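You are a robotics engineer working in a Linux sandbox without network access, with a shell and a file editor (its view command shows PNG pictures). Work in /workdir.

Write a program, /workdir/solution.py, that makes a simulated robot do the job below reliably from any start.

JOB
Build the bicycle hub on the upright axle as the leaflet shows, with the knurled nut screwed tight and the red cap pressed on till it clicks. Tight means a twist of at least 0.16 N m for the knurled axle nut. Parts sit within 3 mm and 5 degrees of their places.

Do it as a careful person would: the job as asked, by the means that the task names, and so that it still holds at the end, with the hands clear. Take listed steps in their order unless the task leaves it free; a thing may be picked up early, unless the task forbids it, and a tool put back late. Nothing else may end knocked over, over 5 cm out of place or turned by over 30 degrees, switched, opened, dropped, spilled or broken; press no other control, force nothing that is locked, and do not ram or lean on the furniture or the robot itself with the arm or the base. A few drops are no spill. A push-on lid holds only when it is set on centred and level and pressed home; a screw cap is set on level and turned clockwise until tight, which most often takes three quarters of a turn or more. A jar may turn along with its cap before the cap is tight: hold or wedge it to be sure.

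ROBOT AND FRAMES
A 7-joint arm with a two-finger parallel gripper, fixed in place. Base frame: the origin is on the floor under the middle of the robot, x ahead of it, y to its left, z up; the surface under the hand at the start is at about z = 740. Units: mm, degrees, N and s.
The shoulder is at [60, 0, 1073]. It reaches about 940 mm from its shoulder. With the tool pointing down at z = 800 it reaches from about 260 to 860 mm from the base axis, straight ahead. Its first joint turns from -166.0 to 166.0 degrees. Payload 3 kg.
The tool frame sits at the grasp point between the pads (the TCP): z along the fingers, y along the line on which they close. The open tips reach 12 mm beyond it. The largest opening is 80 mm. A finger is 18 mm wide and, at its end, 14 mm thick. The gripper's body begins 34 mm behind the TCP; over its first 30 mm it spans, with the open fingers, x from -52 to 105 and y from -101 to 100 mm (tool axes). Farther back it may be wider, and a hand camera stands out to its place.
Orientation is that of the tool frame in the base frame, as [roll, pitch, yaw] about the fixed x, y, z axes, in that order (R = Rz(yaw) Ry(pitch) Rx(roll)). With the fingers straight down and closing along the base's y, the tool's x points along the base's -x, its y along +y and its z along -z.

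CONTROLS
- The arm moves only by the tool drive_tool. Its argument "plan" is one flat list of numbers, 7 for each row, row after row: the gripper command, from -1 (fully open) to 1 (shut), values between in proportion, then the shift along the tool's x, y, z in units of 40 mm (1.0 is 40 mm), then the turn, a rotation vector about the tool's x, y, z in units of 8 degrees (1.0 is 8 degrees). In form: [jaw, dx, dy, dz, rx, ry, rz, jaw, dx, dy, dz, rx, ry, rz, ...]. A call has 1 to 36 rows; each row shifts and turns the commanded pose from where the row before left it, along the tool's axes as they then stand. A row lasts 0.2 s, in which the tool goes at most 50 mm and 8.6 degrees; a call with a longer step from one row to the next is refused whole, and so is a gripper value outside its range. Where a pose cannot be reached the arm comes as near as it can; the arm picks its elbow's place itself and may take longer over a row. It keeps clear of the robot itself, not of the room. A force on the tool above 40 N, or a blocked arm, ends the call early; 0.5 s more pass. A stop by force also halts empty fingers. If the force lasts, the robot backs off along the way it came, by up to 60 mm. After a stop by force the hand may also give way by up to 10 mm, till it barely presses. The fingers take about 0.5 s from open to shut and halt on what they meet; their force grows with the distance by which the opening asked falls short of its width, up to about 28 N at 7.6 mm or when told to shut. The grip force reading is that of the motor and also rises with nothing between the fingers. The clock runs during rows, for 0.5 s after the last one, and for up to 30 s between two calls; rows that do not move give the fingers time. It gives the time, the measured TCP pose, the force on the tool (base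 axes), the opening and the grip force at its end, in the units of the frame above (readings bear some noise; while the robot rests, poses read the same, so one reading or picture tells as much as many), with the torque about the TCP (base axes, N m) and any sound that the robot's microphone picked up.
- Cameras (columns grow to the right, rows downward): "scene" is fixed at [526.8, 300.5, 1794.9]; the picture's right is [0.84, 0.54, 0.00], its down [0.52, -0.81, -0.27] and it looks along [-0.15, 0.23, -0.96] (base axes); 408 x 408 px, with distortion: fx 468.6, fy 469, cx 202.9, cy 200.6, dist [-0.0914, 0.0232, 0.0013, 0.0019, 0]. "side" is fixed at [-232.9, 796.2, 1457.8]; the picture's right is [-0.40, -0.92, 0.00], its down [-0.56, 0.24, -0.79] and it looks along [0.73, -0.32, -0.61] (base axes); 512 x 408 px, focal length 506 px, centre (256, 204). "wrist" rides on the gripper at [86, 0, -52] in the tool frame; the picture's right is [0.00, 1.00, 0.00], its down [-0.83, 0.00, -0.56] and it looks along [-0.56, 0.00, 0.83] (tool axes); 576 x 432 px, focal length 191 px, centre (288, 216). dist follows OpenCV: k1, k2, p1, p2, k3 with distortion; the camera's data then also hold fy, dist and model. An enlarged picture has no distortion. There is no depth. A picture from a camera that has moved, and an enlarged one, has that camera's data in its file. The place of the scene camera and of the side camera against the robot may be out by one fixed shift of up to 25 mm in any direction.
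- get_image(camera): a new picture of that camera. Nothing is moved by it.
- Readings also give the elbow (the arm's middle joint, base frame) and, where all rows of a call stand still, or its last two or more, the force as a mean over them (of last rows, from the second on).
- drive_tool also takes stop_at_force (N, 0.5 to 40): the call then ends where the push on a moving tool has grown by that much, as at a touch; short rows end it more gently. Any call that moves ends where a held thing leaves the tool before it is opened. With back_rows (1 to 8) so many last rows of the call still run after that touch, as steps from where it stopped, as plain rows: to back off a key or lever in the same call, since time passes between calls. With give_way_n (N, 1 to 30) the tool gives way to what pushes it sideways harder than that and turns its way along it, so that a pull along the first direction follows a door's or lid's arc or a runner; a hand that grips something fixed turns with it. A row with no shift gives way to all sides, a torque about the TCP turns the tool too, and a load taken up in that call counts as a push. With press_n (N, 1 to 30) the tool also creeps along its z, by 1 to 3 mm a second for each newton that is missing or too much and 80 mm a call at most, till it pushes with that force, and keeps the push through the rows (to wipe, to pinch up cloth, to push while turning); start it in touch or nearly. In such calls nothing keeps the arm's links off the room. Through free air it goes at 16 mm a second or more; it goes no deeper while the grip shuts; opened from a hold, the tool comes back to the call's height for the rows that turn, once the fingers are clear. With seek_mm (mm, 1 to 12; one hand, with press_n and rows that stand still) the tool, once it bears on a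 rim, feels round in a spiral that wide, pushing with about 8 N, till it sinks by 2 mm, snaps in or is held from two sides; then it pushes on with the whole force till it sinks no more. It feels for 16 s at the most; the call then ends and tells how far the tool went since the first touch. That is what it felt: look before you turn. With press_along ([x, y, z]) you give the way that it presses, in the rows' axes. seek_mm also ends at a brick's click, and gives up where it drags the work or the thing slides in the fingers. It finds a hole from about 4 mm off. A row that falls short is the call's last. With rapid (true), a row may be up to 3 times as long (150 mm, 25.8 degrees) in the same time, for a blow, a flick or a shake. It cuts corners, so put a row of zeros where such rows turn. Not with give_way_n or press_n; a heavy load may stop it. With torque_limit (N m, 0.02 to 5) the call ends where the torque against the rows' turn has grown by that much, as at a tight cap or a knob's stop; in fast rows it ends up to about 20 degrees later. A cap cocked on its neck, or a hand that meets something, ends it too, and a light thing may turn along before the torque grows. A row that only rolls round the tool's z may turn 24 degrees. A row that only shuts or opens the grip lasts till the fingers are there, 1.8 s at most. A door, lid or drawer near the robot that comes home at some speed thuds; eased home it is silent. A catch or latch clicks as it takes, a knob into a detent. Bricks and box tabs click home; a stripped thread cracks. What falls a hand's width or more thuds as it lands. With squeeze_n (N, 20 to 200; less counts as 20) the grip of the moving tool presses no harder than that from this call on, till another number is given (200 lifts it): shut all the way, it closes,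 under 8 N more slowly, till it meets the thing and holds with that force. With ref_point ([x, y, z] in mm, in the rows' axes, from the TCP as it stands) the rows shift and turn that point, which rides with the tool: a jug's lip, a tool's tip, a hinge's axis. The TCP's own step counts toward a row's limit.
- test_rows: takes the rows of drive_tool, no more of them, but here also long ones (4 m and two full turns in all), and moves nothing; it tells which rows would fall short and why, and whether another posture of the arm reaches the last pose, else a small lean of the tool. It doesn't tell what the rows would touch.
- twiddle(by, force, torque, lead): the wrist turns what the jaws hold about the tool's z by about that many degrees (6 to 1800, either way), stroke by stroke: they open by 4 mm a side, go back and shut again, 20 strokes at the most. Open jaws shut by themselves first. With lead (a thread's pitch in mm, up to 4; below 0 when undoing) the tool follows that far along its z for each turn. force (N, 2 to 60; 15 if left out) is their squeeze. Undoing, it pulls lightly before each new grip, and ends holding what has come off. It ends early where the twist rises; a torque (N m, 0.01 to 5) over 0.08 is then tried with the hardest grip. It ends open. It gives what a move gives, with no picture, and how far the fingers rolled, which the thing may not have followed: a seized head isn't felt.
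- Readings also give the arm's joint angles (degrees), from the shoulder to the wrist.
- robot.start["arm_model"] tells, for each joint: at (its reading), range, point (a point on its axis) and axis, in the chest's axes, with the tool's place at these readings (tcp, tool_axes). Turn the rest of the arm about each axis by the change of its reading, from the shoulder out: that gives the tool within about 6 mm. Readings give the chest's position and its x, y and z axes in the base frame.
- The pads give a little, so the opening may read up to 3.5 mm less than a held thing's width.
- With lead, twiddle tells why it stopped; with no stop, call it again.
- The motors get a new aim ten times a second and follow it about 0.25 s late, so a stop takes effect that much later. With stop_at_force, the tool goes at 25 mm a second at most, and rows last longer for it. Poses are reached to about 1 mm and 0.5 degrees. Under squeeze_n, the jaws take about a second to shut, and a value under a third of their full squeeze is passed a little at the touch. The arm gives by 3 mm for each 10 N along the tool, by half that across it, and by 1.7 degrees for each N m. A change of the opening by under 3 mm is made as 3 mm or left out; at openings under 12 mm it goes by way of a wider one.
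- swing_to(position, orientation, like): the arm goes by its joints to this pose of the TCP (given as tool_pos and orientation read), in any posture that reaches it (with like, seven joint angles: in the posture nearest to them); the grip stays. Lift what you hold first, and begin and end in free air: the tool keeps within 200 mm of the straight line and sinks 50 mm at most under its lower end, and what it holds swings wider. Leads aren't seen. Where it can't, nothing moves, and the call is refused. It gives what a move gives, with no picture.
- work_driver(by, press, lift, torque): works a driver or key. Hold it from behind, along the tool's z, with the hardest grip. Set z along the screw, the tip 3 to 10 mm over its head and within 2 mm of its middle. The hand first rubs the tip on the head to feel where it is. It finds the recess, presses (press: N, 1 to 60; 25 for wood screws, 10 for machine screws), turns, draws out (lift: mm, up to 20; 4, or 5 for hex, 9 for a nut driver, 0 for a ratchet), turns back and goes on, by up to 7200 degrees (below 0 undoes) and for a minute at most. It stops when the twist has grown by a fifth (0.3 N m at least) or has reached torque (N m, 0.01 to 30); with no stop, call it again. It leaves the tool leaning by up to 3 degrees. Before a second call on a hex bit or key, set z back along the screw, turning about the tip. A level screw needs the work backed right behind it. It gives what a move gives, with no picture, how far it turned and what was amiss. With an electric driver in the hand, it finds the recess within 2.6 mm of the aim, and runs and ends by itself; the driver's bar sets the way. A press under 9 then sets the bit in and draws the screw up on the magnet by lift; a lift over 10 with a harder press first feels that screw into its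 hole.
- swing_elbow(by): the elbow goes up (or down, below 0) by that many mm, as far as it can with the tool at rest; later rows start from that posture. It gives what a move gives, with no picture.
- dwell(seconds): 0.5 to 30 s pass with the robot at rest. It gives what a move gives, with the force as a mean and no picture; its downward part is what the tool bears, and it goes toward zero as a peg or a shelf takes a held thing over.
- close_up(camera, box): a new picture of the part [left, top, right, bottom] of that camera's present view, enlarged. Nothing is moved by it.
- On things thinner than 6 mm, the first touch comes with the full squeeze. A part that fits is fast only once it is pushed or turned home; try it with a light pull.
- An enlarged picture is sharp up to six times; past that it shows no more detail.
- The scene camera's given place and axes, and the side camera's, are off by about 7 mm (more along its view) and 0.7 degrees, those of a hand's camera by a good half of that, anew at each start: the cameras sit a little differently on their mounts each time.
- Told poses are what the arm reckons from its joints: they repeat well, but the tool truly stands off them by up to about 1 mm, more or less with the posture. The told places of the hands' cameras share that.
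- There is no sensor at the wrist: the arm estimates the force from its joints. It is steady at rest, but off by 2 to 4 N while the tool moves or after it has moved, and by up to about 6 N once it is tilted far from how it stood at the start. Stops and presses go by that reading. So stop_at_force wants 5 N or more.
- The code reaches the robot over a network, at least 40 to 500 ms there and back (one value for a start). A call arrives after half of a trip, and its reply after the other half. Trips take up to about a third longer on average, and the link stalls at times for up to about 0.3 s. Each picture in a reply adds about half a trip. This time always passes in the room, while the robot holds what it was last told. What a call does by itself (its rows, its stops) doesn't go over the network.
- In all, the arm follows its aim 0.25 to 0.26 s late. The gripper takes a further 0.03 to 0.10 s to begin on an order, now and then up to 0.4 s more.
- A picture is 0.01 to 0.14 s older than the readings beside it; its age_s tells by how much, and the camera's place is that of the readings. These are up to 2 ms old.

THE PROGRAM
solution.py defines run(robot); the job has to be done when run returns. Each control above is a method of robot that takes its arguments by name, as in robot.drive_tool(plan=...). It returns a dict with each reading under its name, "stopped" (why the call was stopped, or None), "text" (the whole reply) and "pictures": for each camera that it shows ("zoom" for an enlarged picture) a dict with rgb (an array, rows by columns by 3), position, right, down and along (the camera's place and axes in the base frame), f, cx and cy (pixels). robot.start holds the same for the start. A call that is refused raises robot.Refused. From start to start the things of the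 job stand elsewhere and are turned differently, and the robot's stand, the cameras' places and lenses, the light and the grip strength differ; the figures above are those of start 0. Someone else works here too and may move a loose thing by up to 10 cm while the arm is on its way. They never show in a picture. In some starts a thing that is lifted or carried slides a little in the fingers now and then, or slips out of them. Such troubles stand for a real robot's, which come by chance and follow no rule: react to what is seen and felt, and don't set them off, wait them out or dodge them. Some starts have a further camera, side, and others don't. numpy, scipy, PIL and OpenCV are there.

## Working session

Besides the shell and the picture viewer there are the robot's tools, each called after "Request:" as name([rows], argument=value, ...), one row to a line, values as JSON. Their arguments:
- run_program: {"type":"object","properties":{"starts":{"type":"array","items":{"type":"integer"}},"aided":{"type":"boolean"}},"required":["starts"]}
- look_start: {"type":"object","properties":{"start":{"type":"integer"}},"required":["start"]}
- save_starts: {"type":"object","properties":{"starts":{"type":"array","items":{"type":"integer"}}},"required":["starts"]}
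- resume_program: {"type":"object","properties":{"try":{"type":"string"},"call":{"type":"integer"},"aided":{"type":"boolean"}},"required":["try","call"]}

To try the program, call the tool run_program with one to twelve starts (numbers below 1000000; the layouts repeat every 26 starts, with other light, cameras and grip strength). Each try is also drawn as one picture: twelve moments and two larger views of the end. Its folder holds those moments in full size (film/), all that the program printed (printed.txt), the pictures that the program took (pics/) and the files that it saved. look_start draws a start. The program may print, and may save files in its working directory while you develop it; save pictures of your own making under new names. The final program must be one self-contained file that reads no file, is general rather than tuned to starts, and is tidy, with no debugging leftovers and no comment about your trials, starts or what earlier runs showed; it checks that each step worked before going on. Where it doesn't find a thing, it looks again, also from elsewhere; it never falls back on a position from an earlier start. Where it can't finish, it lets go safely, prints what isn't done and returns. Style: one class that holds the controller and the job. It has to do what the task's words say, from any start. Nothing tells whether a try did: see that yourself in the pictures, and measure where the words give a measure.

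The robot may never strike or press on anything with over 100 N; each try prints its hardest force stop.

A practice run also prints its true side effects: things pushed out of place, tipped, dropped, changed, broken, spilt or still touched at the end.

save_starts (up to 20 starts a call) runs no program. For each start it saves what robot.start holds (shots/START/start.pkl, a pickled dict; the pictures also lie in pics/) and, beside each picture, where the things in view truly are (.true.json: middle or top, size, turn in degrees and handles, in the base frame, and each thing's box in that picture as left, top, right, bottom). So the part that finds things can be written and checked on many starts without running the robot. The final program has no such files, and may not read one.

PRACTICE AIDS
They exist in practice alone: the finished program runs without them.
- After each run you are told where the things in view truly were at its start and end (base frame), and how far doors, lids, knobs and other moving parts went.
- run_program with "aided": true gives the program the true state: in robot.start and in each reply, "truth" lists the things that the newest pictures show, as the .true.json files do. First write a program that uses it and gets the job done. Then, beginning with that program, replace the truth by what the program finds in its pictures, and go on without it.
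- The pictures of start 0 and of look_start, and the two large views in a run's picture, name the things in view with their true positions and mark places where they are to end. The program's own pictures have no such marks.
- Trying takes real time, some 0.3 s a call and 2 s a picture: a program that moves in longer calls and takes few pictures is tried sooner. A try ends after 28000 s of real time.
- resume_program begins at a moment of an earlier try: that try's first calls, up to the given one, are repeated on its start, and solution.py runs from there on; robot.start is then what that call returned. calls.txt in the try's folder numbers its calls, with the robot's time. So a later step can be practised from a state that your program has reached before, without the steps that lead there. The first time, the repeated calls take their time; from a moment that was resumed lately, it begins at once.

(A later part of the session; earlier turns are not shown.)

```bash
cd /workdir; cat > dev/tr.sh <<'EOF'
#!/bin/sh
# usage: tr.sh dir
sed 's/ q \[[^]]*\]//; s/the force on the tool //; s/changed by as much as was asked/F/' /workdir/runs/$1/trace.txt | cut -c1-${2:-220}
EOF
chmod +x dev/tr.sh; ls -la runs/015_start*/pics.pkl; dev/tr.sh 015_start0 | tail -22; echo; dev/tr.sh 015_start4 | grep -v 'push_down\|close_up' | tail -62
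```

```text
-rw-r--r-- 1 agent agent 20206476 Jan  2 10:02 runs/015_start0/pics.pkl
-rw-r--r-- 1 agent agent 23200214 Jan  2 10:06 runs/015_start5/pics.pkl
-rw-r--r-- 1 agent agent 29186376 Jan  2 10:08 runs/015_start7/pics.pkl
110 set_jaws<push_down<drive_home 4  t 201.0 [452.0, 495.1, 944.2] [-180, 0, -129] F [0, -1, 2] w 23.8  
111 push_down<drive_home 3  t 202.2 [452.1, 495.2, 924.9] [-180, 0, -129] F [2, 0, 0] w 23.8  
112 lower<push_down<drive_home 15 [6] t 205.8 [452.3, 495.7, 873.3] [-180, 0, -128] F [1, 1, 3] w 23.8  
      truth hub shell [452.0, 495.0, 825.0] yaw 27.0 tilt 1
113 rise<push_down<drive_home 4  t 207.2 [452.4, 496.0, 943.3] [-180, 0, -128] F [1, 1, -1] w 23.8  
    # rest shell 121.01496427183986 121 
114 rise 2  t 208.2 [452.1, 495.8, 947.6] [180, 0, -128] F [2, 0, 0] w 23.8  
115 go<top_on_axle 5  t 209.9 [417.3, 459.0, 955.1] [-180, 0, -135] F [1, 0, 1] w 23.8  
116 zoom<top_on_axle close_up 
    # STEP bearing
117 go<survey<fetch 9  t 212.6 [346.3, 388.9, 1100.4] [180, 0, -135] F [2, 0, -1] w 23.8  
118 snap<survey<fetch get_image 
119 go<survey<fetch 4  t 214.2 [346.2, 389.6, 1100.1] [180, 0, -135] F [2, 0, -1] w 23.8  
120 snap<survey<fetch get_image 
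121 go<survey<fetch 4  t 215.8 [346.2, 389.6, 1100.1] [180, 0, -135] F [2, 0, -1] w 23.8  
122 snap<survey<fetch get_image 
123 go<survey<fetch 4  t 217.4 [345.5, 389.0, 1100.2] [-180, 0, -135] F [1, 1, -1] w 23.8  
124 snap<survey<fetch get_image 
125 go<survey<fetch 4  t 219.1 [346.6, 389.2, 1100.4] [-180, 0, -135] F [1, 1, -1] w 23.8  
126 snap<survey<fetch get_image 
127 go<survey<fetch 4  t 220.7 [345.8, 388.4, 1100.5] [-180, 0, -135] F [1, 1, 0] w 23.8  
128 snap<survey<fetch get_image 

284 can_follow<first_feasible<plan_grip test_rows every row is in reach
285 set_jaws<close_in<fetch 4  t 807.7 [557.7, 177.1, 1100.5] [180, 0, -135] F [-1, 0, -1] w 36.8  ['hardest press of base, trunk or arm so far: 54 N']
286 go<close_in<fetch 34  t 815.4 [764.0, 358.8, 838.9] [180, -15, 27] F [0, -1, 0] w 36.8  ['hardest press of base, trunk or arm so far: 54 N']
288 take<fetch 2  t 817.4 [764.8, 358.1, 833.7] [180, -15, 27] F [-2, -2, 1] w 36.8  ['hardest press of base, trunk or arm so far: 54 N']
289 lower<take<fetch 16 [8] t 821.6 [766.2, 359.1, 771.2] [180, -15, 27] F [-2, 0, 0] w 36.8  ['the wrist leant on something, up to 22 N', 'hardest press of base, trunk or arm so far: 54 N']
290 lower<take<fetch 9 [8] t 822.8 [767.2, 359.9, 771.6] [180, -15, 27] F [-2, 0, 0] w 36.8 stopped in row 2: the arm was blocked (hand on something outside) ['the wrist leant on something, up to 34 N', 'hardest press of
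291 rise<take<fetch 4  t 824.6 [767.5, 359.7, 837.0] [180, -15, 27] F [-2, 0, -1] w 36.8  ['the wrist leant on something, up to 8 N', 'hardest press of base, trunk or arm so far: 54 N']
292 go<survey<fetch 34  t 832.3 [558.1, 175.7, 1100.3] [180, 0, -135] F [1, 1, 0] w 36.8  ['hardest press of base, trunk or arm so far: 54 N']
293 snap<survey<fetch get_image 
294 can_follow<first_feasible<plan_grip test_rows every row is in reach
295 set_jaws<close_in<fetch 4  t 835.3 [558.1, 175.8, 1100.3] [180, 0, -135] F [1, 1, 0] w 36.8  ['hardest press of base, trunk or arm so far: 54 N']
296 go<close_in<fetch 34  t 843.0 [765.8, 359.4, 840.2] [-180, -15, 27] F [0, 0, 0] w 36.8  ['hardest press of base, trunk or arm so far: 54 N']
298 take<fetch 2  t 844.9 [764.4, 358.5, 834.3] [-180, -15, 27] F [-1, -1, 0] w 36.8  ['hardest press of base, trunk or arm so far: 54 N']
299 lower<take<fetch 16 [8] t 849.0 [766.4, 359.7, 771.4] [-180, -15, 27] F [-2, -2, 0] w 36.8  ['the wrist leant on something, up to 22 N', 'hardest press of base, trunk or arm so far: 54 N']
300 lower<take<fetch 9 [8] t 850.6 [768.1, 360.6, 772.2] [180, -16, 27] F [-1, -2, -1] w 36.8 stopped in row 4: the arm was blocked (hand on something outside) ['the wrist leant on something, up to 39 N', 'hardest press 
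301 rise<take<fetch 4  t 852.3 [767.9, 360.1, 837.7] [-180, -16, 27] F [-1, 0, -2] w 36.8  ['the wrist leant on something, up to 16 N', 'hardest press of base, trunk or arm so far: 54 N']
302 go<survey<fetch 34  t 860.0 [558.9, 176.5, 1099.3] [180, 0, -135] F [-1, 1, 0] w 36.8  ['hardest press of base, trunk or arm so far: 54 N']
303 snap<survey<fetch get_image 
304 can_follow<first_feasible<plan_grip test_rows every row is in reach
305 set_jaws<close_in<fetch 4  t 863.0 [558.9, 176.5, 1099.2] [180, 0, -135] F [-1, 1, 0] w 36.8  ['hardest press of base, trunk or arm so far: 54 N']
306 go<close_in<fetch 34  t 870.7 [764.9, 358.5, 838.8] [180, -15, 27] F [-1, 0, 0] w 36.8  ['hardest press of base, trunk or arm so far: 54 N']
308 take<fetch 2  t 872.6 [764.9, 358.5, 833.8] [180, -15, 27] F [-1, -1, 1] w 36.8  ['hardest press of base, trunk or arm so far: 54 N']
309 lower<take<fetch 16 [8] t 876.4 [764.6, 358.7, 770.1] [180, -15, 27] F [-2, -1, 1] w 36.8 stopped in row 15: the arm was blocked (hand on something outside) ['the wrist leant on something, up to 14 N', 'hardest press
310 rise<take<fetch 4  t 878.1 [764.2, 358.4, 838.9] [180, -15, 27] F [-1, 0, 0] w 36.8  ['hardest press of base, trunk or arm so far: 54 N']
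311 go<survey<fetch 33  t 885.6 [558.5, 176.0, 1100.4] [180, 0, -135] F [0, 1, -1] w 36.8  ['hardest press of base, trunk or arm so far: 54 N']
312 snap<survey<fetch get_image 
313 can_follow<first_feasible<plan_grip test_rows every row is in reach
314 set_jaws<close_in<fetch 4  t 888.6 [558.6, 176.1, 1100.3] [180, 0, -135] F [0, 1, -1] w 36.8  ['hardest press of base, trunk or arm so far: 54 N']
315 go<close_in<fetch 34  t 896.3 [765.0, 357.8, 838.3] [180, -15, 27] F [-2, 0, 0] w 36.8  ['hardest press of base, trunk or arm so far: 54 N']
317 take<fetch 2  t 898.2 [764.6, 358.0, 833.5] [-180, -15, 26] F [-2, -1, -1] w 36.8  ['hardest press of base, trunk or arm so far: 54 N']
318 lower<take<fetch 16 [8] t 902.3 [766.9, 359.1, 771.5] [-180, -15, 27] F [-2, 0, 0] w 36.8  ['the wrist leant on something, up to 32 N', 'hardest press of base, trunk or arm so far: 54 N']
319 lower<take<fetch 9 [8] t 903.8 [768.5, 360.3, 772.6] [-180, -16, 27] F [-3, 0, -1] w 36.8 stopped in row 4: the arm was blocked (hand on something outside) ['the wrist leant on something, up to 43 N', 'hardest press 
320 rise<take<fetch 4  t 905.5 [768.5, 359.7, 837.2] [-180, -16, 27] F [-2, -1, -1] w 36.8  ['the wrist leant on something, up to 15 N', 'hardest press of base, trunk or arm so far: 54 N']
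321 go<survey<fetch 34  t 913.2 [558.1, 177.7, 1099.8] [180, 0, -135] F [0, 0, 0] w 36.8  ['hardest press of base, trunk or arm so far: 54 N']
322 snap<survey<fetch get_image 
323 can_follow<first_feasible<plan_grip test_rows every row is in reach
324 set_jaws<close_in<fetch 4  t 916.1 [558.1, 177.7, 1099.7] [180, 0, -135] F [0, 0, 0] w 36.8  ['hardest press of base, trunk or arm so far: 54 N']
325 go<close_in<fetch 34  t 923.8 [764.4, 358.0, 837.9] [-180, -15, 27] F [-1, -1, -1] w 36.8  ['hardest press of base, trunk or arm so far: 54 N']
327 take<fetch 2  t 925.7 [765.2, 358.7, 833.3] [180, -15, 27] F [-2, -2, 0] w 36.8  ['hardest press of base, trunk or arm so far: 54 N']
328 lower<take<fetch 16 [8] t 929.8 [765.8, 359.7, 772.1] [180, -16, 27] F [-3, -1, 1] w 36.8  ['the wrist leant on something, up to 32 N', 'hardest press of base, trunk or arm so far: 54 N']
329 lower<take<fetch 9 [8] t 931.1 [767.0, 360.4, 772.7] [180, -16, 27] F [-4, -2, 0] w 36.8 stopped in row 3: the arm was blocked (hand on something outside) ['the wrist leant on something, up to 41 N', 'hardest press o
330 rise<take<fetch 4  t 932.8 [767.5, 359.9, 837.2] [180, -16, 27] F [-1, -1, 0] w 36.8  ['the wrist leant on something, up to 19 N', 'hardest press of base, trunk or arm so far: 54 N']
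331 go<survey<fetch 34  t 940.5 [558.3, 176.9, 1099.4] [-180, 0, -135] F [-1, 1, -1] w 36.8  ['hardest press of base, trunk or arm so far: 54 N']
332 snap<survey<fetch get_image 
333 can_follow<first_feasible<plan_grip test_rows every row is in reach
334 set_jaws<close_in<fetch 4  t 943.4 [558.4, 177.0, 1099.4] [-180, 0, -135] F [-1, 1, -1] w 36.8  ['hardest press of base, trunk or arm so far: 54 N']
335 go<close_in<fetch 34  t 951.2 [764.6, 358.9, 839.6] [-180, -15, 27] F [-1, 0, 0] w 36.8  ['hardest press of base, trunk or arm so far: 54 N']
337 take<fetch 2  t 953.3 [764.7, 358.9, 833.8] [-180, -15, 27] F [-2, 0, 1] w 36.8  ['hardest press of base, trunk or arm so far: 54 N']
338 lower<take<fetch 16 [8] t 957.4 [765.9, 359.5, 771.9] [-180, -16, 27] F [-2, 0, 1] w 36.8  ['the wrist leant on something, up to 30 N', 'hardest press of base, trunk or arm so far: 54 N']
339 lower<take<fetch 9 [8] t 958.8 [767.7, 360.5, 772.9] [-180, -16, 27] F [-2, -1, 1] w 36.8 stopped in row 3: the arm was blocked ['the wrist leant on something, up to 54 N', 'hardest press of base, trunk or arm so far
340 rise<take<fetch 4  t 960.5 [767.8, 360.3, 836.7] [180, -16, 27] F [-2, -1, 1] w 36.8  ['the wrist leant on something, up to 15 N', 'hardest press of base, trunk or arm so far: 54 N']
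341 go<survey<fetch 34  t 968.2 [558.0, 174.9, 1099.3] [-180, 0, -135] F [0, 0, -1] w 36.8  ['hardest press of base, trunk or arm so far: 54 N']
342 snap<survey<fetch get_image 
343 can_follow<first_feasible<plan_grip test_rows every row is in reach
344 set_jaws<close_in<fetch 4  t 971.0 [558.0, 174.9, 1099.2] [-180, 0, -135] F [0, 0, -1] w 36.8  ['hardest press of base, trunk or arm so far: 54 N']
345 go<close_in<fetch 34  t 978.7 [764.1, 359.6, 839.5] [-180, -15, 27] F [-1, 0, 0] w 36.8  ['hardest press of base, trunk or arm so far: 54 N']
347 take<fetch 2  t 980.7 [764.9, 359.0, 834.3] [-180, -15, 27] F [-2, -1, 0] w 36.8  ['hardest press of base, trunk or arm so far: 54 N']
348 lower<take<fetch 16 [8] t 984.8 [765.4, 359.3, 770.7] [180, -15, 27] F [-2, -1, 0] w 36.8  ['the wrist leant on something, up to 17 N', 'hardest press of base, trunk or arm so far: 54 N']
349 lower<take<fetch 9 [8] t 986.4 [767.0, 360.5, 771.6] [180, -16, 27] F [-2, -3, -1] w 36.8 stopped in row 4: the arm was blocked (hand on something outside) ['the wrist leant on something, up to 47 N', 'hardest press 
350 rise<take<fetch 4  t 988.1 [767.3, 359.8, 837.0] [180, -15, 27] F [0, -1, -1] w 36.8  ['the wrist leant on something, up to 14 N', 'hardest press of base, trunk or arm so far: 54 N']
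351 go<survey<fetch 34  t 995.8 [557.9, 176.3, 1100.9] [180, 0, -135] F [0, 0, -1] w 36.8  ['hardest press of base, trunk or arm so far: 54 N']
352 snap<survey<fetch get_image 
```

```bash
cd /workdir; for s in 5 7; do dev/tr.sh 015_start$s | grep -A60 'STEP cap' | grep -v 'close_up\|take<\|go<\|rise<\|set_jaws' ; done; grep -h 'felt\|rest\|thread_on 2 \[10\|left the tool' runs/015_start*/trace.txt | cut -c1-150
```

```text
    # STEP cap
199 can_follow<first_feasible<plan_grip test_rows every row is in reach
      truth axle end cap [558.0, -64.0, 748.0] yaw -10.0 tilt 0
207 can_follow<first_feasible<set_down test_rows every row is in reach
      truth axle end cap [560.0, -290.0, 778.0] yaw 12.0 tilt 0
209 lower<set_down<fetch 19 [6] t 576.0 [559.1, -290.5, 755.2] [-180, 25, -165] F [-2, -1, -1] w 17.9 stopped in row 18: F 
      truth axle end cap [561.0, -290.0, 748.0] yaw 12.0 tilt 0
      truth axle end cap [562.0, -290.0, 747.0] yaw 12.0 tilt 0
213 snap<survey<fetch get_image 
214 can_follow<first_feasible<plan_grip test_rows every row is in reach
      truth axle end cap [562.0, -290.0, 748.0] yaw 12.0 tilt 0
      truth axle end cap [620.0, -70.0, 934.0] yaw 35.0 tilt 0
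223 thread_on 3  t 603.6 [619.4, -70.5, 923.3] [180, 0, 173] F [-4, -1, 1] w 18.1  
      truth axle end cap [619.0, -70.0, 918.0] yaw 35.0 tilt 0
224 lower<thread_on 12 [6] t 606.7 [619.9, -70.6, 911.0] [180, 0, 173] F [-2, 0, 0] w 18.1  
      truth axle end cap [619.0, -71.0, 906.0] yaw 35.0 tilt 0
225 lower<thread_on 4 [7] t 608.2 [620.0, -70.6, 907.5] [180, 0, 173] F [-2, -1, 0] w 18.1  
      truth axle end cap [620.0, -71.0, 902.0] yaw 35.0 tilt 0
      truth axle end cap [620.0, -70.0, 901.0] yaw 39.0 tilt 0
230 push_down<drive_home 3  t 615.9 [619.9, -70.4, 931.4] [-180, 0, 173] F [-3, 0, -1] w 0.0  
231 lower<push_down<drive_home 5 [6] t 617.7 [620.0, -70.6, 921.1] [-180, 0, 173] F [-3, 0, 1] w 0.0  
232 lower<push_down<drive_home 4 [38.0] t 619.3 [620.1, -70.6, 920.6] [-180, 0, 173] F [-4, 0, 5] w 0.0  
233 lower<push_down<drive_home 4 [34.0] t 620.8 [620.1, -70.6, 920.6] [-180, 0, 173] F [-5, 0, 8] w 0.0  
234 lower<push_down<drive_home 4 [31.6] t 622.4 [620.2, -70.6, 920.5] [-180, 0, 173] F [-7, 0, 12] w 0.0  
      truth axle end cap [621.0, -70.0, 901.0] yaw 39.0 tilt 0
235 lower<push_down<drive_home 4 [27.2] t 623.9 [620.2, -70.6, 920.4] [-180, 0, 173] F [-8, 1, 16] w 0.0  
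236 lower<push_down<drive_home 4 [23.0] t 625.4 [620.0, -70.4, 919.4] [-180, 0, 173] F [-10, 1, 19] w 0.0  ['heard: snap']
      truth axle end cap [620.0, -70.0, 900.0] yaw 39.0 tilt 0
237 lower<push_down<drive_home 4 [20.200000000000003] t 627.0 [620.0, -70.4, 919.4] [-180, 0, 173] F [-10, 1, 23] w 0.0  
238 lower<push_down<drive_home 4 [16.5] t 628.5 [620.0, -70.4, 919.4] [-180, 0, 173] F [-12, 1, 27] w 0.0  
239 lower<push_down<drive_home 4 [12.200000000000003] t 630.0 [620.1, -70.4, 919.3] [-180, 0, 173] F [-14, 2, 31] w 0.0  
240 lower<push_down<drive_home 3 [8.0] t 631.4 [620.1, -70.4, 919.3] [-180, 0, 173] F [-15, 2, 35] w 0.0  
    # rest cap 166.71049442848164 168.5 snap
242 rise 2  t 633.8 [620.1, -70.3, 947.9] [180, 0, 173] F [-3, 0, 0] w 0.0  
245 go 6  t 637.9 [540.6, -69.3, 1040.5] [-180, 0, 180] F [-3, -1, 0] w 0.0  
    # STEP cap
257 can_follow<first_feasible<plan_grip test_rows every row is in reach
      truth axle end cap [778.0, -90.0, 748.0] yaw 167.0 tilt 0
      truth axle end cap [770.0, 80.0, 933.0] yaw -179.0 tilt 0
266 thread_on 3  t 722.8 [770.0, 79.5, 920.7] [-180, 0, -174] F [0, 1, -1] w 18.0  
      truth axle end cap [770.0, 80.0, 917.0] yaw -179.0 tilt 0
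267 lower<thread_on 12 [6] t 726.1 [770.1, 79.6, 906.6] [180, 0, -174] F [-1, 0, 1] w 18.0  
      truth axle end cap [770.0, 80.0, 903.0] yaw -179.0 tilt 0
268 lower<thread_on 4 [7] t 727.8 [770.3, 79.5, 904.6] [180, 0, -174] F [-1, 0, 4] w 18.0  
      truth axle end cap [770.0, 80.0, 901.0] yaw -179.0 tilt 0
273 push_down<drive_home 3  t 736.2 [769.6, 79.3, 929.3] [180, 0, -174] F [0, 0, 0] w 0.0  
274 lower<push_down<drive_home 5 [6] t 738.1 [770.0, 79.2, 919.6] [-180, 0, -174] F [0, 0, 2] w 0.0  
275 lower<push_down<drive_home 4 [38.0] t 739.8 [770.1, 79.2, 919.5] [-180, 0, -174] F [-1, 0, 6] w 0.0  
276 lower<push_down<drive_home 4 [34.2] t 741.5 [770.2, 79.2, 919.4] [-180, 0, -174] F [-3, 0, 10] w 0.0  
      truth axle end cap [771.0, 80.0, 901.0] yaw -178.0 tilt 0
277 lower<push_down<drive_home 4 [30.8] t 743.2 [770.2, 79.2, 919.3] [-180, 0, -174] F [-4, 0, 13] w 0.0  
278 lower<push_down<drive_home 4 [27.6] t 744.9 [770.2, 79.2, 919.3] [-180, 0, -174] F [-6, -1, 16] w 0.0  
279 lower<push_down<drive_home 4 [24.3] t 746.6 [769.2, 79.0, 918.3] [-180, 0, -174] F [-7, -1, 17] w 0.0  ['heard: snap']
      truth axle end cap [770.0, 80.0, 900.0] yaw -178.0 tilt 0
280 lower<push_down<drive_home 4 [23.6] t 748.3 [769.3, 78.9, 918.2] [-180, 0, -174] F [-10, -2, 20] w 0.0  
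281 lower<push_down<drive_home 4 [20.400000000000002] t 750.0 [769.4, 78.9, 918.2] [-180, 0, -174] F [-8, -1, 22] w 0.0  
282 lower<push_down<drive_home 4 [18.6] t 751.7 [769.4, 78.9, 918.2] [-180, 0, -174] F [-10, -1, 26] w 0.0  
283 lower<push_down<drive_home 4 [14.7] t 753.4 [769.4, 78.9, 918.2] [-180, 0, -174] F [-12, -1, 29] w 0.0  
284 lower<push_down<drive_home 4 [11.100000000000001] t 755.0 [769.5, 78.9, 918.2] [-180, 0, -174] F [-13, -2, 32] w 0.0  
285 lower<push_down<drive_home 3 [7.800000000000001] t 756.5 [769.5, 78.9, 918.1] [-180, 0, -174] F [-14, -2, 36] w 0.0  
    # rest cap 167.63964433946228 168.5 snap
287 rise 2  t 759.3 [769.3, 79.1, 945.2] [180, 0, -174] F [0, 0, -1] w 0.0  
290 go 6  t 763.9 [689.8, 78.9, 1038.1] [180, 0, 180] F [0, -1, 0] w 0.0  
    # felt -0.07987428428480235
    # felt 0.09131804987045282
    # rest shell 121.01496427183986 121 
    # felt -0.8179763504204505
    # felt -0.09975593579489649
    # rest shell 121.75863015757841 121 
    # rest bearing 122.35863015757843 122 
    # rest spacer 135.7586301575784 135 
    # rest nut 148.2586301575784 148 
    # felt 0.10913079993614151
    # felt -0.22933043382466867
    # rest shell 121.41049442848168 121 
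    # rest bearing 121.91049442848168 122 
    # rest spacer 135.0104944284817 135 
    # rest nut 147.91049442848168 148 
    # rest cap 166.71049442848164 168.5 snap
    # felt -0.3213799542168147
    # felt 0.5614048300729592
    # rest shell 121.93964433946223 121 
    # rest bearing 122.7396443394623 122 
    # rest spacer 135.7396443394623 135 
    # rest nut 148.3396443394622 148 
    # rest cap 167.63964433946228 168.5 snap
```

```bash
cd /workdir && ls && wc -l src/*.py dev/* && cat src/a_head.py src/b_vision.py
```

```text
dev
pics
runs
shots
solution.py
src
start0
     141 src/a_head.py
     150 src/b_vision.py
     263 src/c_robot.py
      36 src/d_look.py
     303 src/e_job.py
      26 src/x_exp.py
       8 src/z_dev.py
   11696 dev/a.png
    6846 dev/b.png
      29 dev/ba.py
     136 dev/base.py
     212 dev/cal.pkl
       8 dev/cams.py
     192 dev/core.py
      35 dev/devlog.py
      29 dev/exp.py
      54 dev/lib.py
      21 dev/ls.py
    8624 dev/m_scene0.png
    8799 dev/m_scene1.png
    7346 dev/m_scene2.png
   10830 dev/m_side0.png
   10398 dev/m_side1.png
   10435 dev/m_side2.png
   13025 dev/m_wrist0.png
   12675 dev/m_wrist1.png
   11375 dev/m_wrist2.png
       1 dev/mk.sh
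      14 dev/mont.py
    8953 dev/tip0.png
    5150 dev/tip13.png
    4528 dev/tip2.png
    5032 dev/tip5.png
    5453 dev/tip6.png
    9368 dev/tip7.png
       3 dev/tr.sh
      51 dev/vis1.py
      43 dev/vis2.py
      56 dev/vis3.py
  152344 total
"""Builds the bicycle hub on the upright axle.

The hand camera is calibrated on the four washers of the axle holder, which also gives the axle's
place. Each part is found by its colour, measured from close by, stood upright if it is not,
threaded on the axle and driven home. Touch and sight check every step.

Units are mm, degrees and N. Heights in the tables below count from the table top.
"""
from collections import namedtuple
from itertools import permutations

import cv2
import numpy as np
from scipy.optimize import least_squares
from scipy.spatial.transform import Rotation

# A hand pose: heading is the way the hand camera faces, lean tips the fingers that way.
Pose = namedtuple('Pose', 'pos heading lean')
# A part: axis points to the end that belongs on top.
Part = namedtuple('Part', 'kind centre axis')

UP = np.array([0.0, 0.0, 1.0])
SHOULDER = np.array([60.0, 0.0, 1073.0])
TABLE = 740.0
TIP = 12.0                  # the finger tips reach this far beyond the TCP
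PAD = 9.0                   # half the width of a finger

# The axle holder.
PLATE = np.array([45.0, 65.0, 10.0])
BOLTS = np.array([[-31, -51], [-31, 51], [31, 51], [31, -51]], float)
WASHER_RADIUS, WASHER_TOP = 7.0, 11.3
AXLE_TOP, AXLE_TIP = 162.3, 10.0
AXLE = [(25, 10), (25, 22), (14, 22), (14, 35), (6, 35), (6, 150), (5, 150), (5, 165)]

# The parts' outlines as (radius, height over the middle), from the bottom up.
OUTLINES = {
    'spacer': [(9, -6.5), (9, 6.5)],
    'bearing': [(13.5, -4), (13.5, 4)],
    'shell': [(18, -36), (18, -25), (26, -25), (26, -22), (15, -18), (15, 18), (26, 22), (26, 25), (18, 25), (18, 36)],
    'nut': [(13.5, -6), (13.5, 6)],
    'cap': [(9.5, -7.5), (9.5, 6), (8, 7.5)],
}
SHELL_FLANGE = 23.5

# The leaflet's steps: the part, and the height of its top once it is home.
STEPS = [('spacer', 48), ('bearing', 56), ('shell', 121), ('bearing', 122), ('spacer', 135), ('nut', 148), ('cap', 168.5)]
NUT_TWIST, NUT_PITCH = 0.2, 1.75
HARDEST_PUSH = 33.0

# The leaflet leans back on its stand.
LEAFLET_WIDTH, LEAFLET_DEPTH, LEAFLET_HEIGHT = 420.0, 193.0, 265.0


# ---- geometry ----

def wrap(angle):
    return (angle + 180.0) % 360.0 - 180.0


def turn2(angle):
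    c, s = np.cos(np.radians(angle)), np.sin(np.radians(angle))
    return np.array([[c, -s], [s, c]])


def way(angle):
    """The level unit vector that points along a heading."""
    return np.array([np.cos(np.radians(angle)), np.sin(np.radians(angle)), 0.0])


def heading_of(vector):
    return np.degrees(np.arctan2(vector[1], vector[0]))


def azimuth(point):
    """The heading from the shoulder to a point."""
    return heading_of(point[:2] - SHOULDER[:2])


def apart(a, b):
    """The level distance between two points."""
    return np.hypot(a[0] - b[0], a[1] - b[1])


def at(point, z):
    return np.array([point[0], point[1], z], float)


def raised(pose, by):
    return pose._replace(pos=pose.pos + by * UP)


def attitude(heading, lean):
    return Rotation.from_euler('ZY', [heading, 180.0 - lean], degrees=True).as_matrix()


def tip_depth(lean):
    """How far the lowest edge of the fingers lies under the TCP."""
    return TIP * np.cos(np.radians(lean)) + PAD * abs(np.sin(np.radians(lean)))


def within_reach(pose):
    """Whether the arm's wrist stays comfortably short of full stretch."""
    along = attitude(pose.heading, pose.lean)[:, 2]
    arm = pose.pos - 210 * along - SHOULDER
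    return np.hypot(arm @ along, np.linalg.norm(np.cross(arm, along)) - 88) < 710


def circle(centre, radius, axis=UP, count=60):
    """Points round a circle, and their outward directions."""
    across = np.cross(axis, [0.6, 0.8, 0.3])
    across /= np.linalg.norm(across)
    angle = np.linspace(0, 2 * np.pi, count, endpoint=False)[:, None]
    outward = np.cos(angle) * across + np.sin(angle) * np.cross(axis, across)
    return centre + radius * outward, outward


def turned_surface(outline, centre, axis=UP):
    """Points, about 6 mm apart, on the surface that an outline sweeps round an axis."""
    rings = [ring for a, b in zip(outline, outline[1:]) for ring in np.linspace(a, b, 2 + int(apart(a, b) / 6))]
    return np.concatenate([circle(centre + height * axis, radius, axis, int(radius) + 5)[0] for radius, height in rings])


def surface(part):
    return turned_surface(OUTLINES[part.kind], part.centre, part.axis)


def half_height(kind):
    return OUTLINES[kind][-1][1]


def widest(kind):
    return max(radius for radius, _ in OUTLINES[kind])


def is_lying(part):
    return abs(part.axis[2]) < 0.5


def is_upright(part):
    return part.axis[2] > 0.5


# ---- pictures ----

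def project(pic, points):
    """Pixel positions of points in the base frame."""
    ray = np.asarray(points, float) - pic['position']
    depth = np.maximum(ray @ pic['along'], 1e-3)
    x, y = ray @ pic['right'] / depth, ray @ pic['down'] / depth
    if 'dist' in pic:
        k1, k2, p1, p2, k3 = pic['dist']
        r2 = np.minimum(x * x + y * y, 4.0)
        k = 1 + r2 * (k1 + r2 * (k2 + r2 * k3))
        x, y = x * k + 2 * p1 * x * y + p2 * (r2 + 2 * x * x), y * k + p1 * (r2 + 2 * y * y) + 2 * p2 * x * y
    return np.stack([pic['cx'] + pic['f'] * x, pic['cy'] + pic.get('fy', pic['f']) * y], -1)


def pixels_per_mm(pic, point):
    return pic['f'] / max((point - pic['position']) @ pic['along'], 1.0)


def inside(pic, uv, margin=0):
    height, width = pic['rgb'].shape[:2]
    return np.all((uv > margin) & (uv < [width - margin, height - margin]), -1)


def sample(image, uv):
    """The image's values at a two-dimensional array of pixel positions."""
    uv = (np.clip(uv, -1e4, 1e4) - 0.5).astype(np.float32)
    return cv2.remap(image, uv[..., 0], uv[..., 1], cv2.INTER_LINEAR, borderMode=cv2.BORDER_REPLICATE)


def remounted(pic, mount):
    """A picture of the hand camera, with the camera's place corrected by a shift and a turn."""
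    turn = Rotation.from_rotvec(mount[3:], degrees=True).as_matrix()
    right, down, along = (np.stack([pic['right'], pic['down'], pic['along']], 1) @ turn).T
    return dict(pic, position=pic['position'] + pic['tool_axes'] @ mount[:3], right=right, down=down, along=along)


def lightness(pic):
    return np.log(pic['rgb'].astype(np.float32)[..., :2].mean(2) + 20)


def level_grid(centre, half, step, z):
    xs, ys = (middle + np.arange(-reach, reach + step, step) for middle, reach in zip(centre, half))
    return np.stack(np.broadcast_arrays(xs[:, None], ys[None, :], z), -1)


def find_plate(pic, centre, half, step):
    """The dark plate with four bright washers, near centre: its middle, heading and washers, or None."""
    grid = level_grid(centre, half, step, centre[2])
    uv = project(pic, grid)
    grey = sample(lightness(pic), uv)
    across = np.arange(-int(13 / step), int(13 / step) + 1) * step
    radius, angle = np.hypot(across[:, None], across), np.arctan2(across[:, None], across)

    def mean(mask):
        return cv2.filter2D(grey, -1, (mask / mask.sum()).astype(np.float32))

    def levels(points):
        return sample(grey, ((points - grid[0, 0, :2]) / step + 0.5)[None, :, ::-1])

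    around = [mean((radius > 8.5) & (radius < 11.5) & (np.cos(angle - k * np.pi / 3) > 0.8)) for k in range(6)]
    shine = inside(pic, uv, 2) * (mean(radius < 5) - np.max(around, 0))
    peaks = (shine > 0.08) & (shine >= cv2.dilate(shine, np.ones((int(12 / step),) * 2)))
    order = np.argsort(-shine[peaks])[:60]
    spots, strength = grid[peaks][order, :2], shine[peaks][order]
    face = np.array([[x, y] for x in (-16, 0, 16) for y in (-56, -44, 44, 56)])
    rim = np.array([[x, y] for x in (-30, 0, 30) for y in (-78, 78)] + [[x, y] for x in (-58, 58) for y in (-50, -25, 25, 50)])
    best, found = 0.0, None
    for first, second in permutations(spots, 2):
        size = apart(first, second) / (2 * BOLTS[2, 1])
        if abs(size - 1) > 0.09:
            continue
        heading = heading_of(second - first) - 90
        axes = turn2(heading) * size
        middle = (first + second) / 2 + axes @ [BOLTS[2, 0], 0]
        gap = np.linalg.norm((middle + BOLTS @ axes.T)[:, None] - spots, axis=2)
        hit = gap.min(1) < 6
        score = strength[gap.argmin(1)][hit].sum()
        if hit.sum() < 3 or score <= best:
            continue
        if np.median(levels(middle + rim @ axes.T)) - np.percentile(levels(middle + face @ axes.T), 75) > 0.3:
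            heading = azimuth(middle) + (heading - azimuth(middle) + 90) % 180 - 90
            best, found = score, (middle, heading, middle + size * BOLTS @ turn2(heading).T)
    return found


def find_edges(pic, image, points, outward, reach):
    """Where the image darkens most on the way out across a circle: pixels, normals and contrast."""
    uv = project(pic, points)
    normal = (np.roll(uv, -1, 0) - np.roll(uv, 1, 0))[:, ::-1] * [1, -1]
    side = np.sign((normal * (project(pic, points + 0.1 * outward) - uv)).sum(1))
    normal *= (side / np.linalg.norm(normal, axis=1))[:, None]
    steps = np.arange(-reach - 1.5, reach + 1.6, 0.5)
    line = sample(image, uv[:, None] + steps[None, :, None] * normal[:, None])
    fall = line[:, :-4] - line[:, 4:]
    rows, peak = np.arange(len(uv)), np.clip(fall.argmax(1), 1, fall.shape[1] - 2)
    before, top, after = (fall[rows, peak + k] for k in (-1, 0, 1))
    shift = steps[peak + 2] + 0.5 * np.clip(0.5 * (before - after) / np.minimum(before - 2 * top + after, -1e-6), -1, 1)
    return uv + shift[:, None] * normal, normal, top * inside(pic, uv, 3)


def fit_washer(pic, centre):
    """The pixel position of the middle of the washer near centre, or None."""
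    image = cv2.GaussianBlur(lightness(pic), (0, 0), 0.8)
    scale = pixels_per_mm(pic, centre)

    def rim(x):
        return circle(at(x, centre[2]), x[2])

    def misfit(x, edge, normal, clear):
        return np.r_[((project(pic, rim(x)[0]) - edge) * normal).sum(1)[clear] / scale, x[2] - WASHER_RADIUS]

    x = at(centre, WASHER_RADIUS)
    for reach in (3.5, 1.5, 0.8):
        edge, normal, contrast = find_edges(pic, image, *rim(x), max(2, reach * scale))
        clear = contrast > max(0.4 * np.percentile(contrast, 75), 0.04)
        if clear.sum() < 30:
            return None
        fit = least_squares(misfit, x, loss='cauchy', f_scale=0.15 * reach, args=(edge, normal, clear))
        x = fit.x
    if (np.abs(fit.fun) < 0.25).sum() < 46 or abs(x[2] - WASHER_RADIUS) > 0.7:
        return None
    return project(pic, at(x, centre[2]))


def fit_mount(sights, guess):
    """Fits the camera's mount (6 numbers) and the plate (x, y, z, heading) to the washers seen.

    Returns the fit and how far each sighting is off it.
    """
    def misses(x):
        out = []
        for pic, bolt, uv in sights:
            pic, point = remounted(pic, x[:6]), at(x[6:8] + turn2(x[9]) @ bolt, x[8])
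            out.append((project(pic, point) - uv) / pixels_per_mm(pic, point))
        return np.array(out)

    def misfit(x):
        return np.r_[x[:3] / 6, x[3:6] / 0.4, x[8] - TABLE - WASHER_TOP, misses(x).ravel() / 0.15]

    x = least_squares(misfit, guess, loss='soft_l1').x
    return x, np.linalg.norm(misses(x), axis=1)


def leaflet_points(foot, heading, across, up):
    """Points on the leaflet; across counts to the reader's right, up from 0 at its foot to 1 at its top."""
    slope = LEAFLET_DEPTH * way(heading) + LEAFLET_HEIGHT * UP
    return foot + np.multiply.outer(across, way(heading - 90)) + np.multiply.outer(up, slope)
```

```bash
cd /workdir && cat src/c_robot.py
```

```text
class HubBuilder:
    """The controller and the job."""

    def __init__(self, robot):
        self.robot = robot
        self.jaw = -1.0
        self.mount = np.zeros(6)    # the hand camera's offset from its given place
        self.axle = None            # the axle's line, at the table top
        self.tip = None             # the same, as the fingers feel it
        self.facing = 0.0           # the heading from the table's front to its back
        self.leaflet = None         # the middle of its foot, and its heading
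        self.loose = []             # the parts on the table
        self.fitted = []            # the parts on the axle
        self.heard = ''
        self.load = None            # the held part's surface, in the tool frame
        self.note(robot.start)
        self.rebase()
        pic = self.snap()
        self.lens = dict(pic, position=(pic['position'] - self.pos) @ self.axes, tool_axes=np.eye(3),
                         **{name: pic[name] @ self.axes for name in ('right', 'down', 'along')})

    # ---- the arm ----

    def note(self, reply):
        self.reply = reply
        self.pos = np.array(reply['tool_pos'], float)
        self.axes = Rotation.from_euler('xyz', reply['orientation'], degrees=True).as_matrix()
        self.width = reply['width']
        return reply

    def rebase(self):
        """Takes the measured pose for the commanded one, from which the rows of a call count."""
        heading = heading_of(self.axes[:, 1]) - 90
        lean = np.degrees(np.arctan2(self.axes[:, 2] @ way(heading), -self.axes[2, 2]))
        self.aim, self.aim_axes = Pose(self.pos, heading, lean), self.axes

    def rows(self, path, step=40.0):
        """The rows that take the tool along a path of poses, and the pose that each of them ends at."""
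        rows, poses, start, axes = [], [], self.aim, self.aim_axes
        wrist = self.reply['joint angles'][6]
        for goal in path:
            wrist += wrap(azimuth(goal.pos) - azimuth(start.pos))
            turn = wrap(goal.heading - start.heading)
            if abs(turn) > 10 and not -207 < wrist - turn < 117:
                turn -= 360 * np.sign(turn)
            shift, tip = goal.pos - start.pos, goal.lean - start.lean
            count = int(max(np.linalg.norm(shift) / step, np.hypot(turn, tip) / 7.5)) + 1
            for share in np.arange(1, count + 1) / count:
                poses.append(Pose(start.pos + share * shift, start.heading + share * turn, start.lean + share * tip))
                after = attitude(*poses[-1][1:])
                roll = Rotation.from_matrix(axes.T @ after).as_rotvec(degrees=True)
                rows.append([self.jaw, *(shift @ axes / count / 40), *(roll / 8)])
                axes = after
            start, wrist = goal, wrist - turn
        return rows, poses

    def still(self, count):
        return [[self.jaw, 0, 0, 0, 0, 0, 0]] * count

    def drive(self, rows, **options):
        """Runs rows; True if nothing stopped them."""
        for first in range(0, len(rows), 36):
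            reply = self.note(self.robot.drive_tool(plan=np.ravel(rows[first:first + 36]).tolist(), **options))
            self.heard += str(reply.get('heard', ''))
            if reply['stopped']:
                self.rebase()
                return False
        return True

    def move(self, *path, step=40.0, rest=1, **options):
        """Moves along a path of poses; True if nothing stopped the tool."""
        if not self.drive(self.rows(path, step)[0] + self.still(rest), **options):
            return False
        self.aim, self.aim_axes = path[-1], attitude(*path[-1][1:])
        if not options:
            # In free air the measured pose shows, but for some friction, what the commanded one really is.
            miss, twist = self.pos - self.aim.pos, Rotation.from_matrix(self.axes @ self.aim_axes.T).as_rotvec()
            share = 0.6 if np.linalg.norm(miss) < 2 else 1.0
            self.aim = self.aim._replace(pos=self.aim.pos + share * miss)
            self.aim_axes = Rotation.from_rotvec(share * twist).as_matrix() @ self.aim_axes
        return True

    def can_follow(self, path):
        """Whether the arm's joints allow a path."""
        plan = np.ravel(self.rows(path, step=120.0)[0])
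        try:
            return len(plan) <= 7 * 36 and 'would fall short' not in self.robot.test_rows(plan=plan.tolist())['text']
        except self.robot.Refused:
            return False

    def set_jaws(self, width):
        self.jaw = 1 - width / 40
        self.drive(self.still(4))

    def lower(self, pose, force, step=3.0):
        """Goes to a pose, or until the push has grown by force; True if the tool met something."""
        return not self.move(pose, step=step, rest=2, stop_at_force=force)

    def rise(self, z):
        """Goes straight up to that height, if the tool is under it."""
        if self.pos[2] < z - 1:
            self.move(self.aim._replace(pos=at(self.pos, z)), step=25.0)

    # ---- keeping clear ----

    def hand_boxes(self, width):
        """The hand as boxes in the tool frame: their low corners and their high corners."""
        half = width / 2
        boxes = np.array([
            [(-PAD, half, -TIP), (PAD, half + 15, TIP)], [(-PAD, -half - 15, -TIP), (PAD, -half, TIP)],
            [(-11, half, -34), (11, half + 27, -TIP)], [(-11, -half - 27, -34), (11, -half, -TIP)],
            [(-24, -101, -50), (24, 101, -34)], [(-31, -104, -105), (31, 104, -50)],
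            [(-53, -18, -95), (-24, 18, -45)], [(-55, -55, -270), (55, 55, -105)],
            [(24, -12, -100), (90, 12, -58)], [(72, -16, -85), (96, 16, -44)], [(90, -16, -85), (108, 16, -58)]], float)
        boxes[-2:] += self.mount[:3]
        return boxes[:, 0], boxes[:, 1]

    def obstacles(self, but=None):
        """Points on all that stands on the table."""
        plate = level_grid((0, 0), PLATE[:2], 10.0, 0.0).reshape(-1, 3)[:, :2] @ turn2(self.facing).T
        points = [self.axle + np.c_[plate, np.full(len(plate), PLATE[2])], turned_surface(AXLE, self.axle)]
        points += [circle(self.axle + at(turn2(self.facing) @ bolt, 16), 5, count=6)[0] for bolt in BOLTS]
        points += [surface(part) for part in self.loose + self.fitted if part is not but]
        foot, heading = self.leaflet
        across, up = np.meshgrid(np.linspace(-0.5, 0.5, 36) * (LEAFLET_WIDTH + 12), np.linspace(0, 1.02, 28))
        points.append(leaflet_points(foot - 6 * way(heading), heading, across.ravel(), up.ravel()))
        return np.concatenate(points)

    def clearance(self, poses, points, width, load=None):
        """The least distance from the hand, and from a load in it, to the points; from the hand's body to the table."""
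        low, high = self.hand_boxes(width)
        if load is not None:
            low, high = np.vstack([low, load.min(0)]), np.vstack([high, load.max(0)])
        middle, half = (low + high) / 2, (high - low) / 2
        least = 50.0
        for pose in poses:
            axes = attitude(pose.heading, pose.lean)
            local = (points - pose.pos) @ axes
            local = local[np.all((local > low.min(0) - least) & (local < high.max(0) + least), 1)]
            gaps = np.linalg.norm(np.maximum(np.abs(local[:, None] - middle) - half, 0), axis=2)
            bottoms = pose.pos[2] + middle @ axes[2] - half @ np.abs(axes[2])
            least = min(least, gaps.min(initial=least), bottoms[4:11].min() - self.axle[2])
        return least

    def route(self, goal):
        """A path up, across and down to a pose, no higher than it has to be; None if there is none."""
        def upright(pose):
            beyond = max(apart(pose.pos, SHOULDER) - 740, 0)
            return Pose(pose.pos - beyond * way(azimuth(pose.pos)), pose.heading, 0.0)

        points = self.obstacles()
        lowest = max(self.aim.pos[2], goal.pos[2])
        for z in np.arange(lowest, max(lowest + 1, self.axle[2] + 400), 25.0):
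            first, last = (pose._replace(pos=at(pose.pos, z)) for pose in (self.aim, goal))
            turns = abs(wrap(last.heading - first.heading)) > 20
            across = [first, *(upright(pose) for pose in (first, last) if turns and abs(pose.lean) > 3), last]
            poses = self.rows(across, step=20.0)[1][len(self.rows([first], step=20.0)[1]):]
            if self.clearance(poses, points, max(self.width, 40 * (1 - self.jaw)), self.load) > 18:
                return across + [goal]
        return None

    def go(self, goal):
        """Travels to a pose in free air; True if the tool got there."""
        path = self.route(goal)
        if path is None or not self.move(*path):
            return False
        if np.linalg.norm(self.pos - goal.pos) > 2.0:
            self.move(goal)
        return np.linalg.norm(self.pos - goal.pos) < 3.0

    def first_feasible(self, poses, above):
        """The first of the poses that the arm can come down to from that far above it, with its number."""
        for number, pose in enumerate(poses[:25]):
            path = self.route(raised(pose, above))
            if path and self.can_follow(path + [pose]):
                return number, pose
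        return None, None

    # ---- looking ----

    def snap(self):
        return remounted(dict(self.robot.get_image(camera='wrist')['pictures']['wrist'], tool_axes=self.axes), self.mount)

    def enlarge(self, middle, half):
        """An enlarged picture of the hand camera, as the robot gives it."""
        size = np.array(self.lens['rgb'].shape[1::-1])
        half = np.clip(half, size[0] / 12, size[0] / 2 - 1) * size / size[0]
        middle = np.clip(middle, half, size - half)
        box = np.r_[middle - half, middle + half].tolist()
        return dict(self.robot.close_up(camera='wrist', box=box)['pictures']['zoom'], tool_axes=self.axes)

    def zoom(self, point, span):
        """An enlarged picture that reaches span to either side of a point, as the robot gives it."""
        lens, local = remounted(self.lens, self.mount), (point - self.pos) @ self.axes
        return self.enlarge(project(lens, local), span * pixels_per_mm(lens, local))

    def spot_plate(self):
        """The plate's rough place and heading, from the fixed cameras or else from the hand's."""
        region = np.array([550.0, 0.0, TABLE + WASHER_TOP]), (550, 900), 1.5
        for camera in ('scene', 'side'):
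            pic = self.robot.start['pictures'].get(camera)
            plate = pic and find_plate(pic, *region)
            if plate:
                yield plate
        here = azimuth(self.pos)
        for heading in sorted((-60, -30, 0, 30, 60), key=lambda heading: abs(heading - here)):
            self.rise(TABLE + 370)
            self.move(Pose(at(SHOULDER + 480 * way(heading), TABLE + 370), heading, 0.0))
            plate = find_plate(remounted(self.zoom(at(SHOULDER + 600 * way(heading), TABLE), 330), self.mount), *region)
            if plate:
                yield plate

    def find_axle(self):
        """Looks at the plate's washers from several sides, which gives both the axle's and the camera's place."""
        views = [(60, 290, 0, 0), (0, 215, -80, 0), (0, 215, 0, 20), (0, 215, 90, 0), (0, 215, 45, -15), (0, 200, 0, 0),
                 (20, 230, -40, 10), (20, 230, 70, 10), (-20, 220, 130, 0)]
        for middle, heading, _ in self.spot_plate():
            x, sights = np.r_[np.zeros(6), middle, TABLE + WASHER_TOP, heading], []
            for count, (back, height, turn, lean) in enumerate(views, 1):
                self.move(Pose(at(x[6:8], TABLE + height) - back * way(x[9]), x[9] + turn, lean), rest=2)
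                raw = self.zoom(x[6:9], 95 if sights else 140)
                pic = remounted(raw, x[:6])
                plate = find_plate(pic, x[6:9], (120, 120), 1.0)
                if plate:
                    washers = [(bolt, fit_washer(pic, at(guess, x[8]))) for bolt, guess in zip(BOLTS, plate[2])]
                    sights += [(raw, bolt, uv) for bolt, uv in washers if uv is not None]
                if not sights:
                    break
                x, misses = fit_mount(sights, x)
                if count >= 6 and (misses < 0.4).sum() >= max(16, 0.7 * len(sights)):
                    x, _ = fit_mount([sight for sight, miss in zip(sights, misses) if miss < 0.4], x)
                    self.mount, self.axle, self.facing = x[:6], at(x[6:8], x[8] - WASHER_TOP), x[9]
                    self.tip = self.axle.copy()
                    return
        raise RuntimeError('the axle holder was not found')

    def feel_axle(self):
        """Shuts the fingers on the axle's tip from two sides: the hand centres on it and so shows its place."""
        self.set_jaws(30)
        for turn in (90, 0):
            pose = self.over_axle(AXLE_TOP + 1, turn=turn)
            self.move(raised(pose, 25))
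            blocked = self.lower(pose, 8, step=5.0)
            self.set_jaws(0)
            if blocked or not self.holds(AXLE_TIP):
                self.set_jaws(30)
                raise RuntimeError('the axle is not where its holder was seen')
            across = way(pose.heading + 90)
            self.robot.say('felt', (self.pos - self.axle) @ across)
            self.tip = self.tip + (self.pos - self.tip) @ across * across
            self.set_jaws(30)
            self.move(raised(pose, 25))

    def over_axle(self, height, back=0.0, left=0.0, turn=0.0, lean=0.0):
        """A pose given in the table's own directions."""
        return Pose(self.axle + height * UP - back * way(self.facing) + left * way(self.facing + 90), self.facing + turn, lean)

    def ground(self, point):
        """The height of what a part at that place stands on: the plate or the table."""
        on_plate = np.all(np.abs((point[:2] - self.axle[:2]) @ turn2(self.facing)) < PLATE[:2])
        return self.axle[2] + on_plate * PLATE[2]
```

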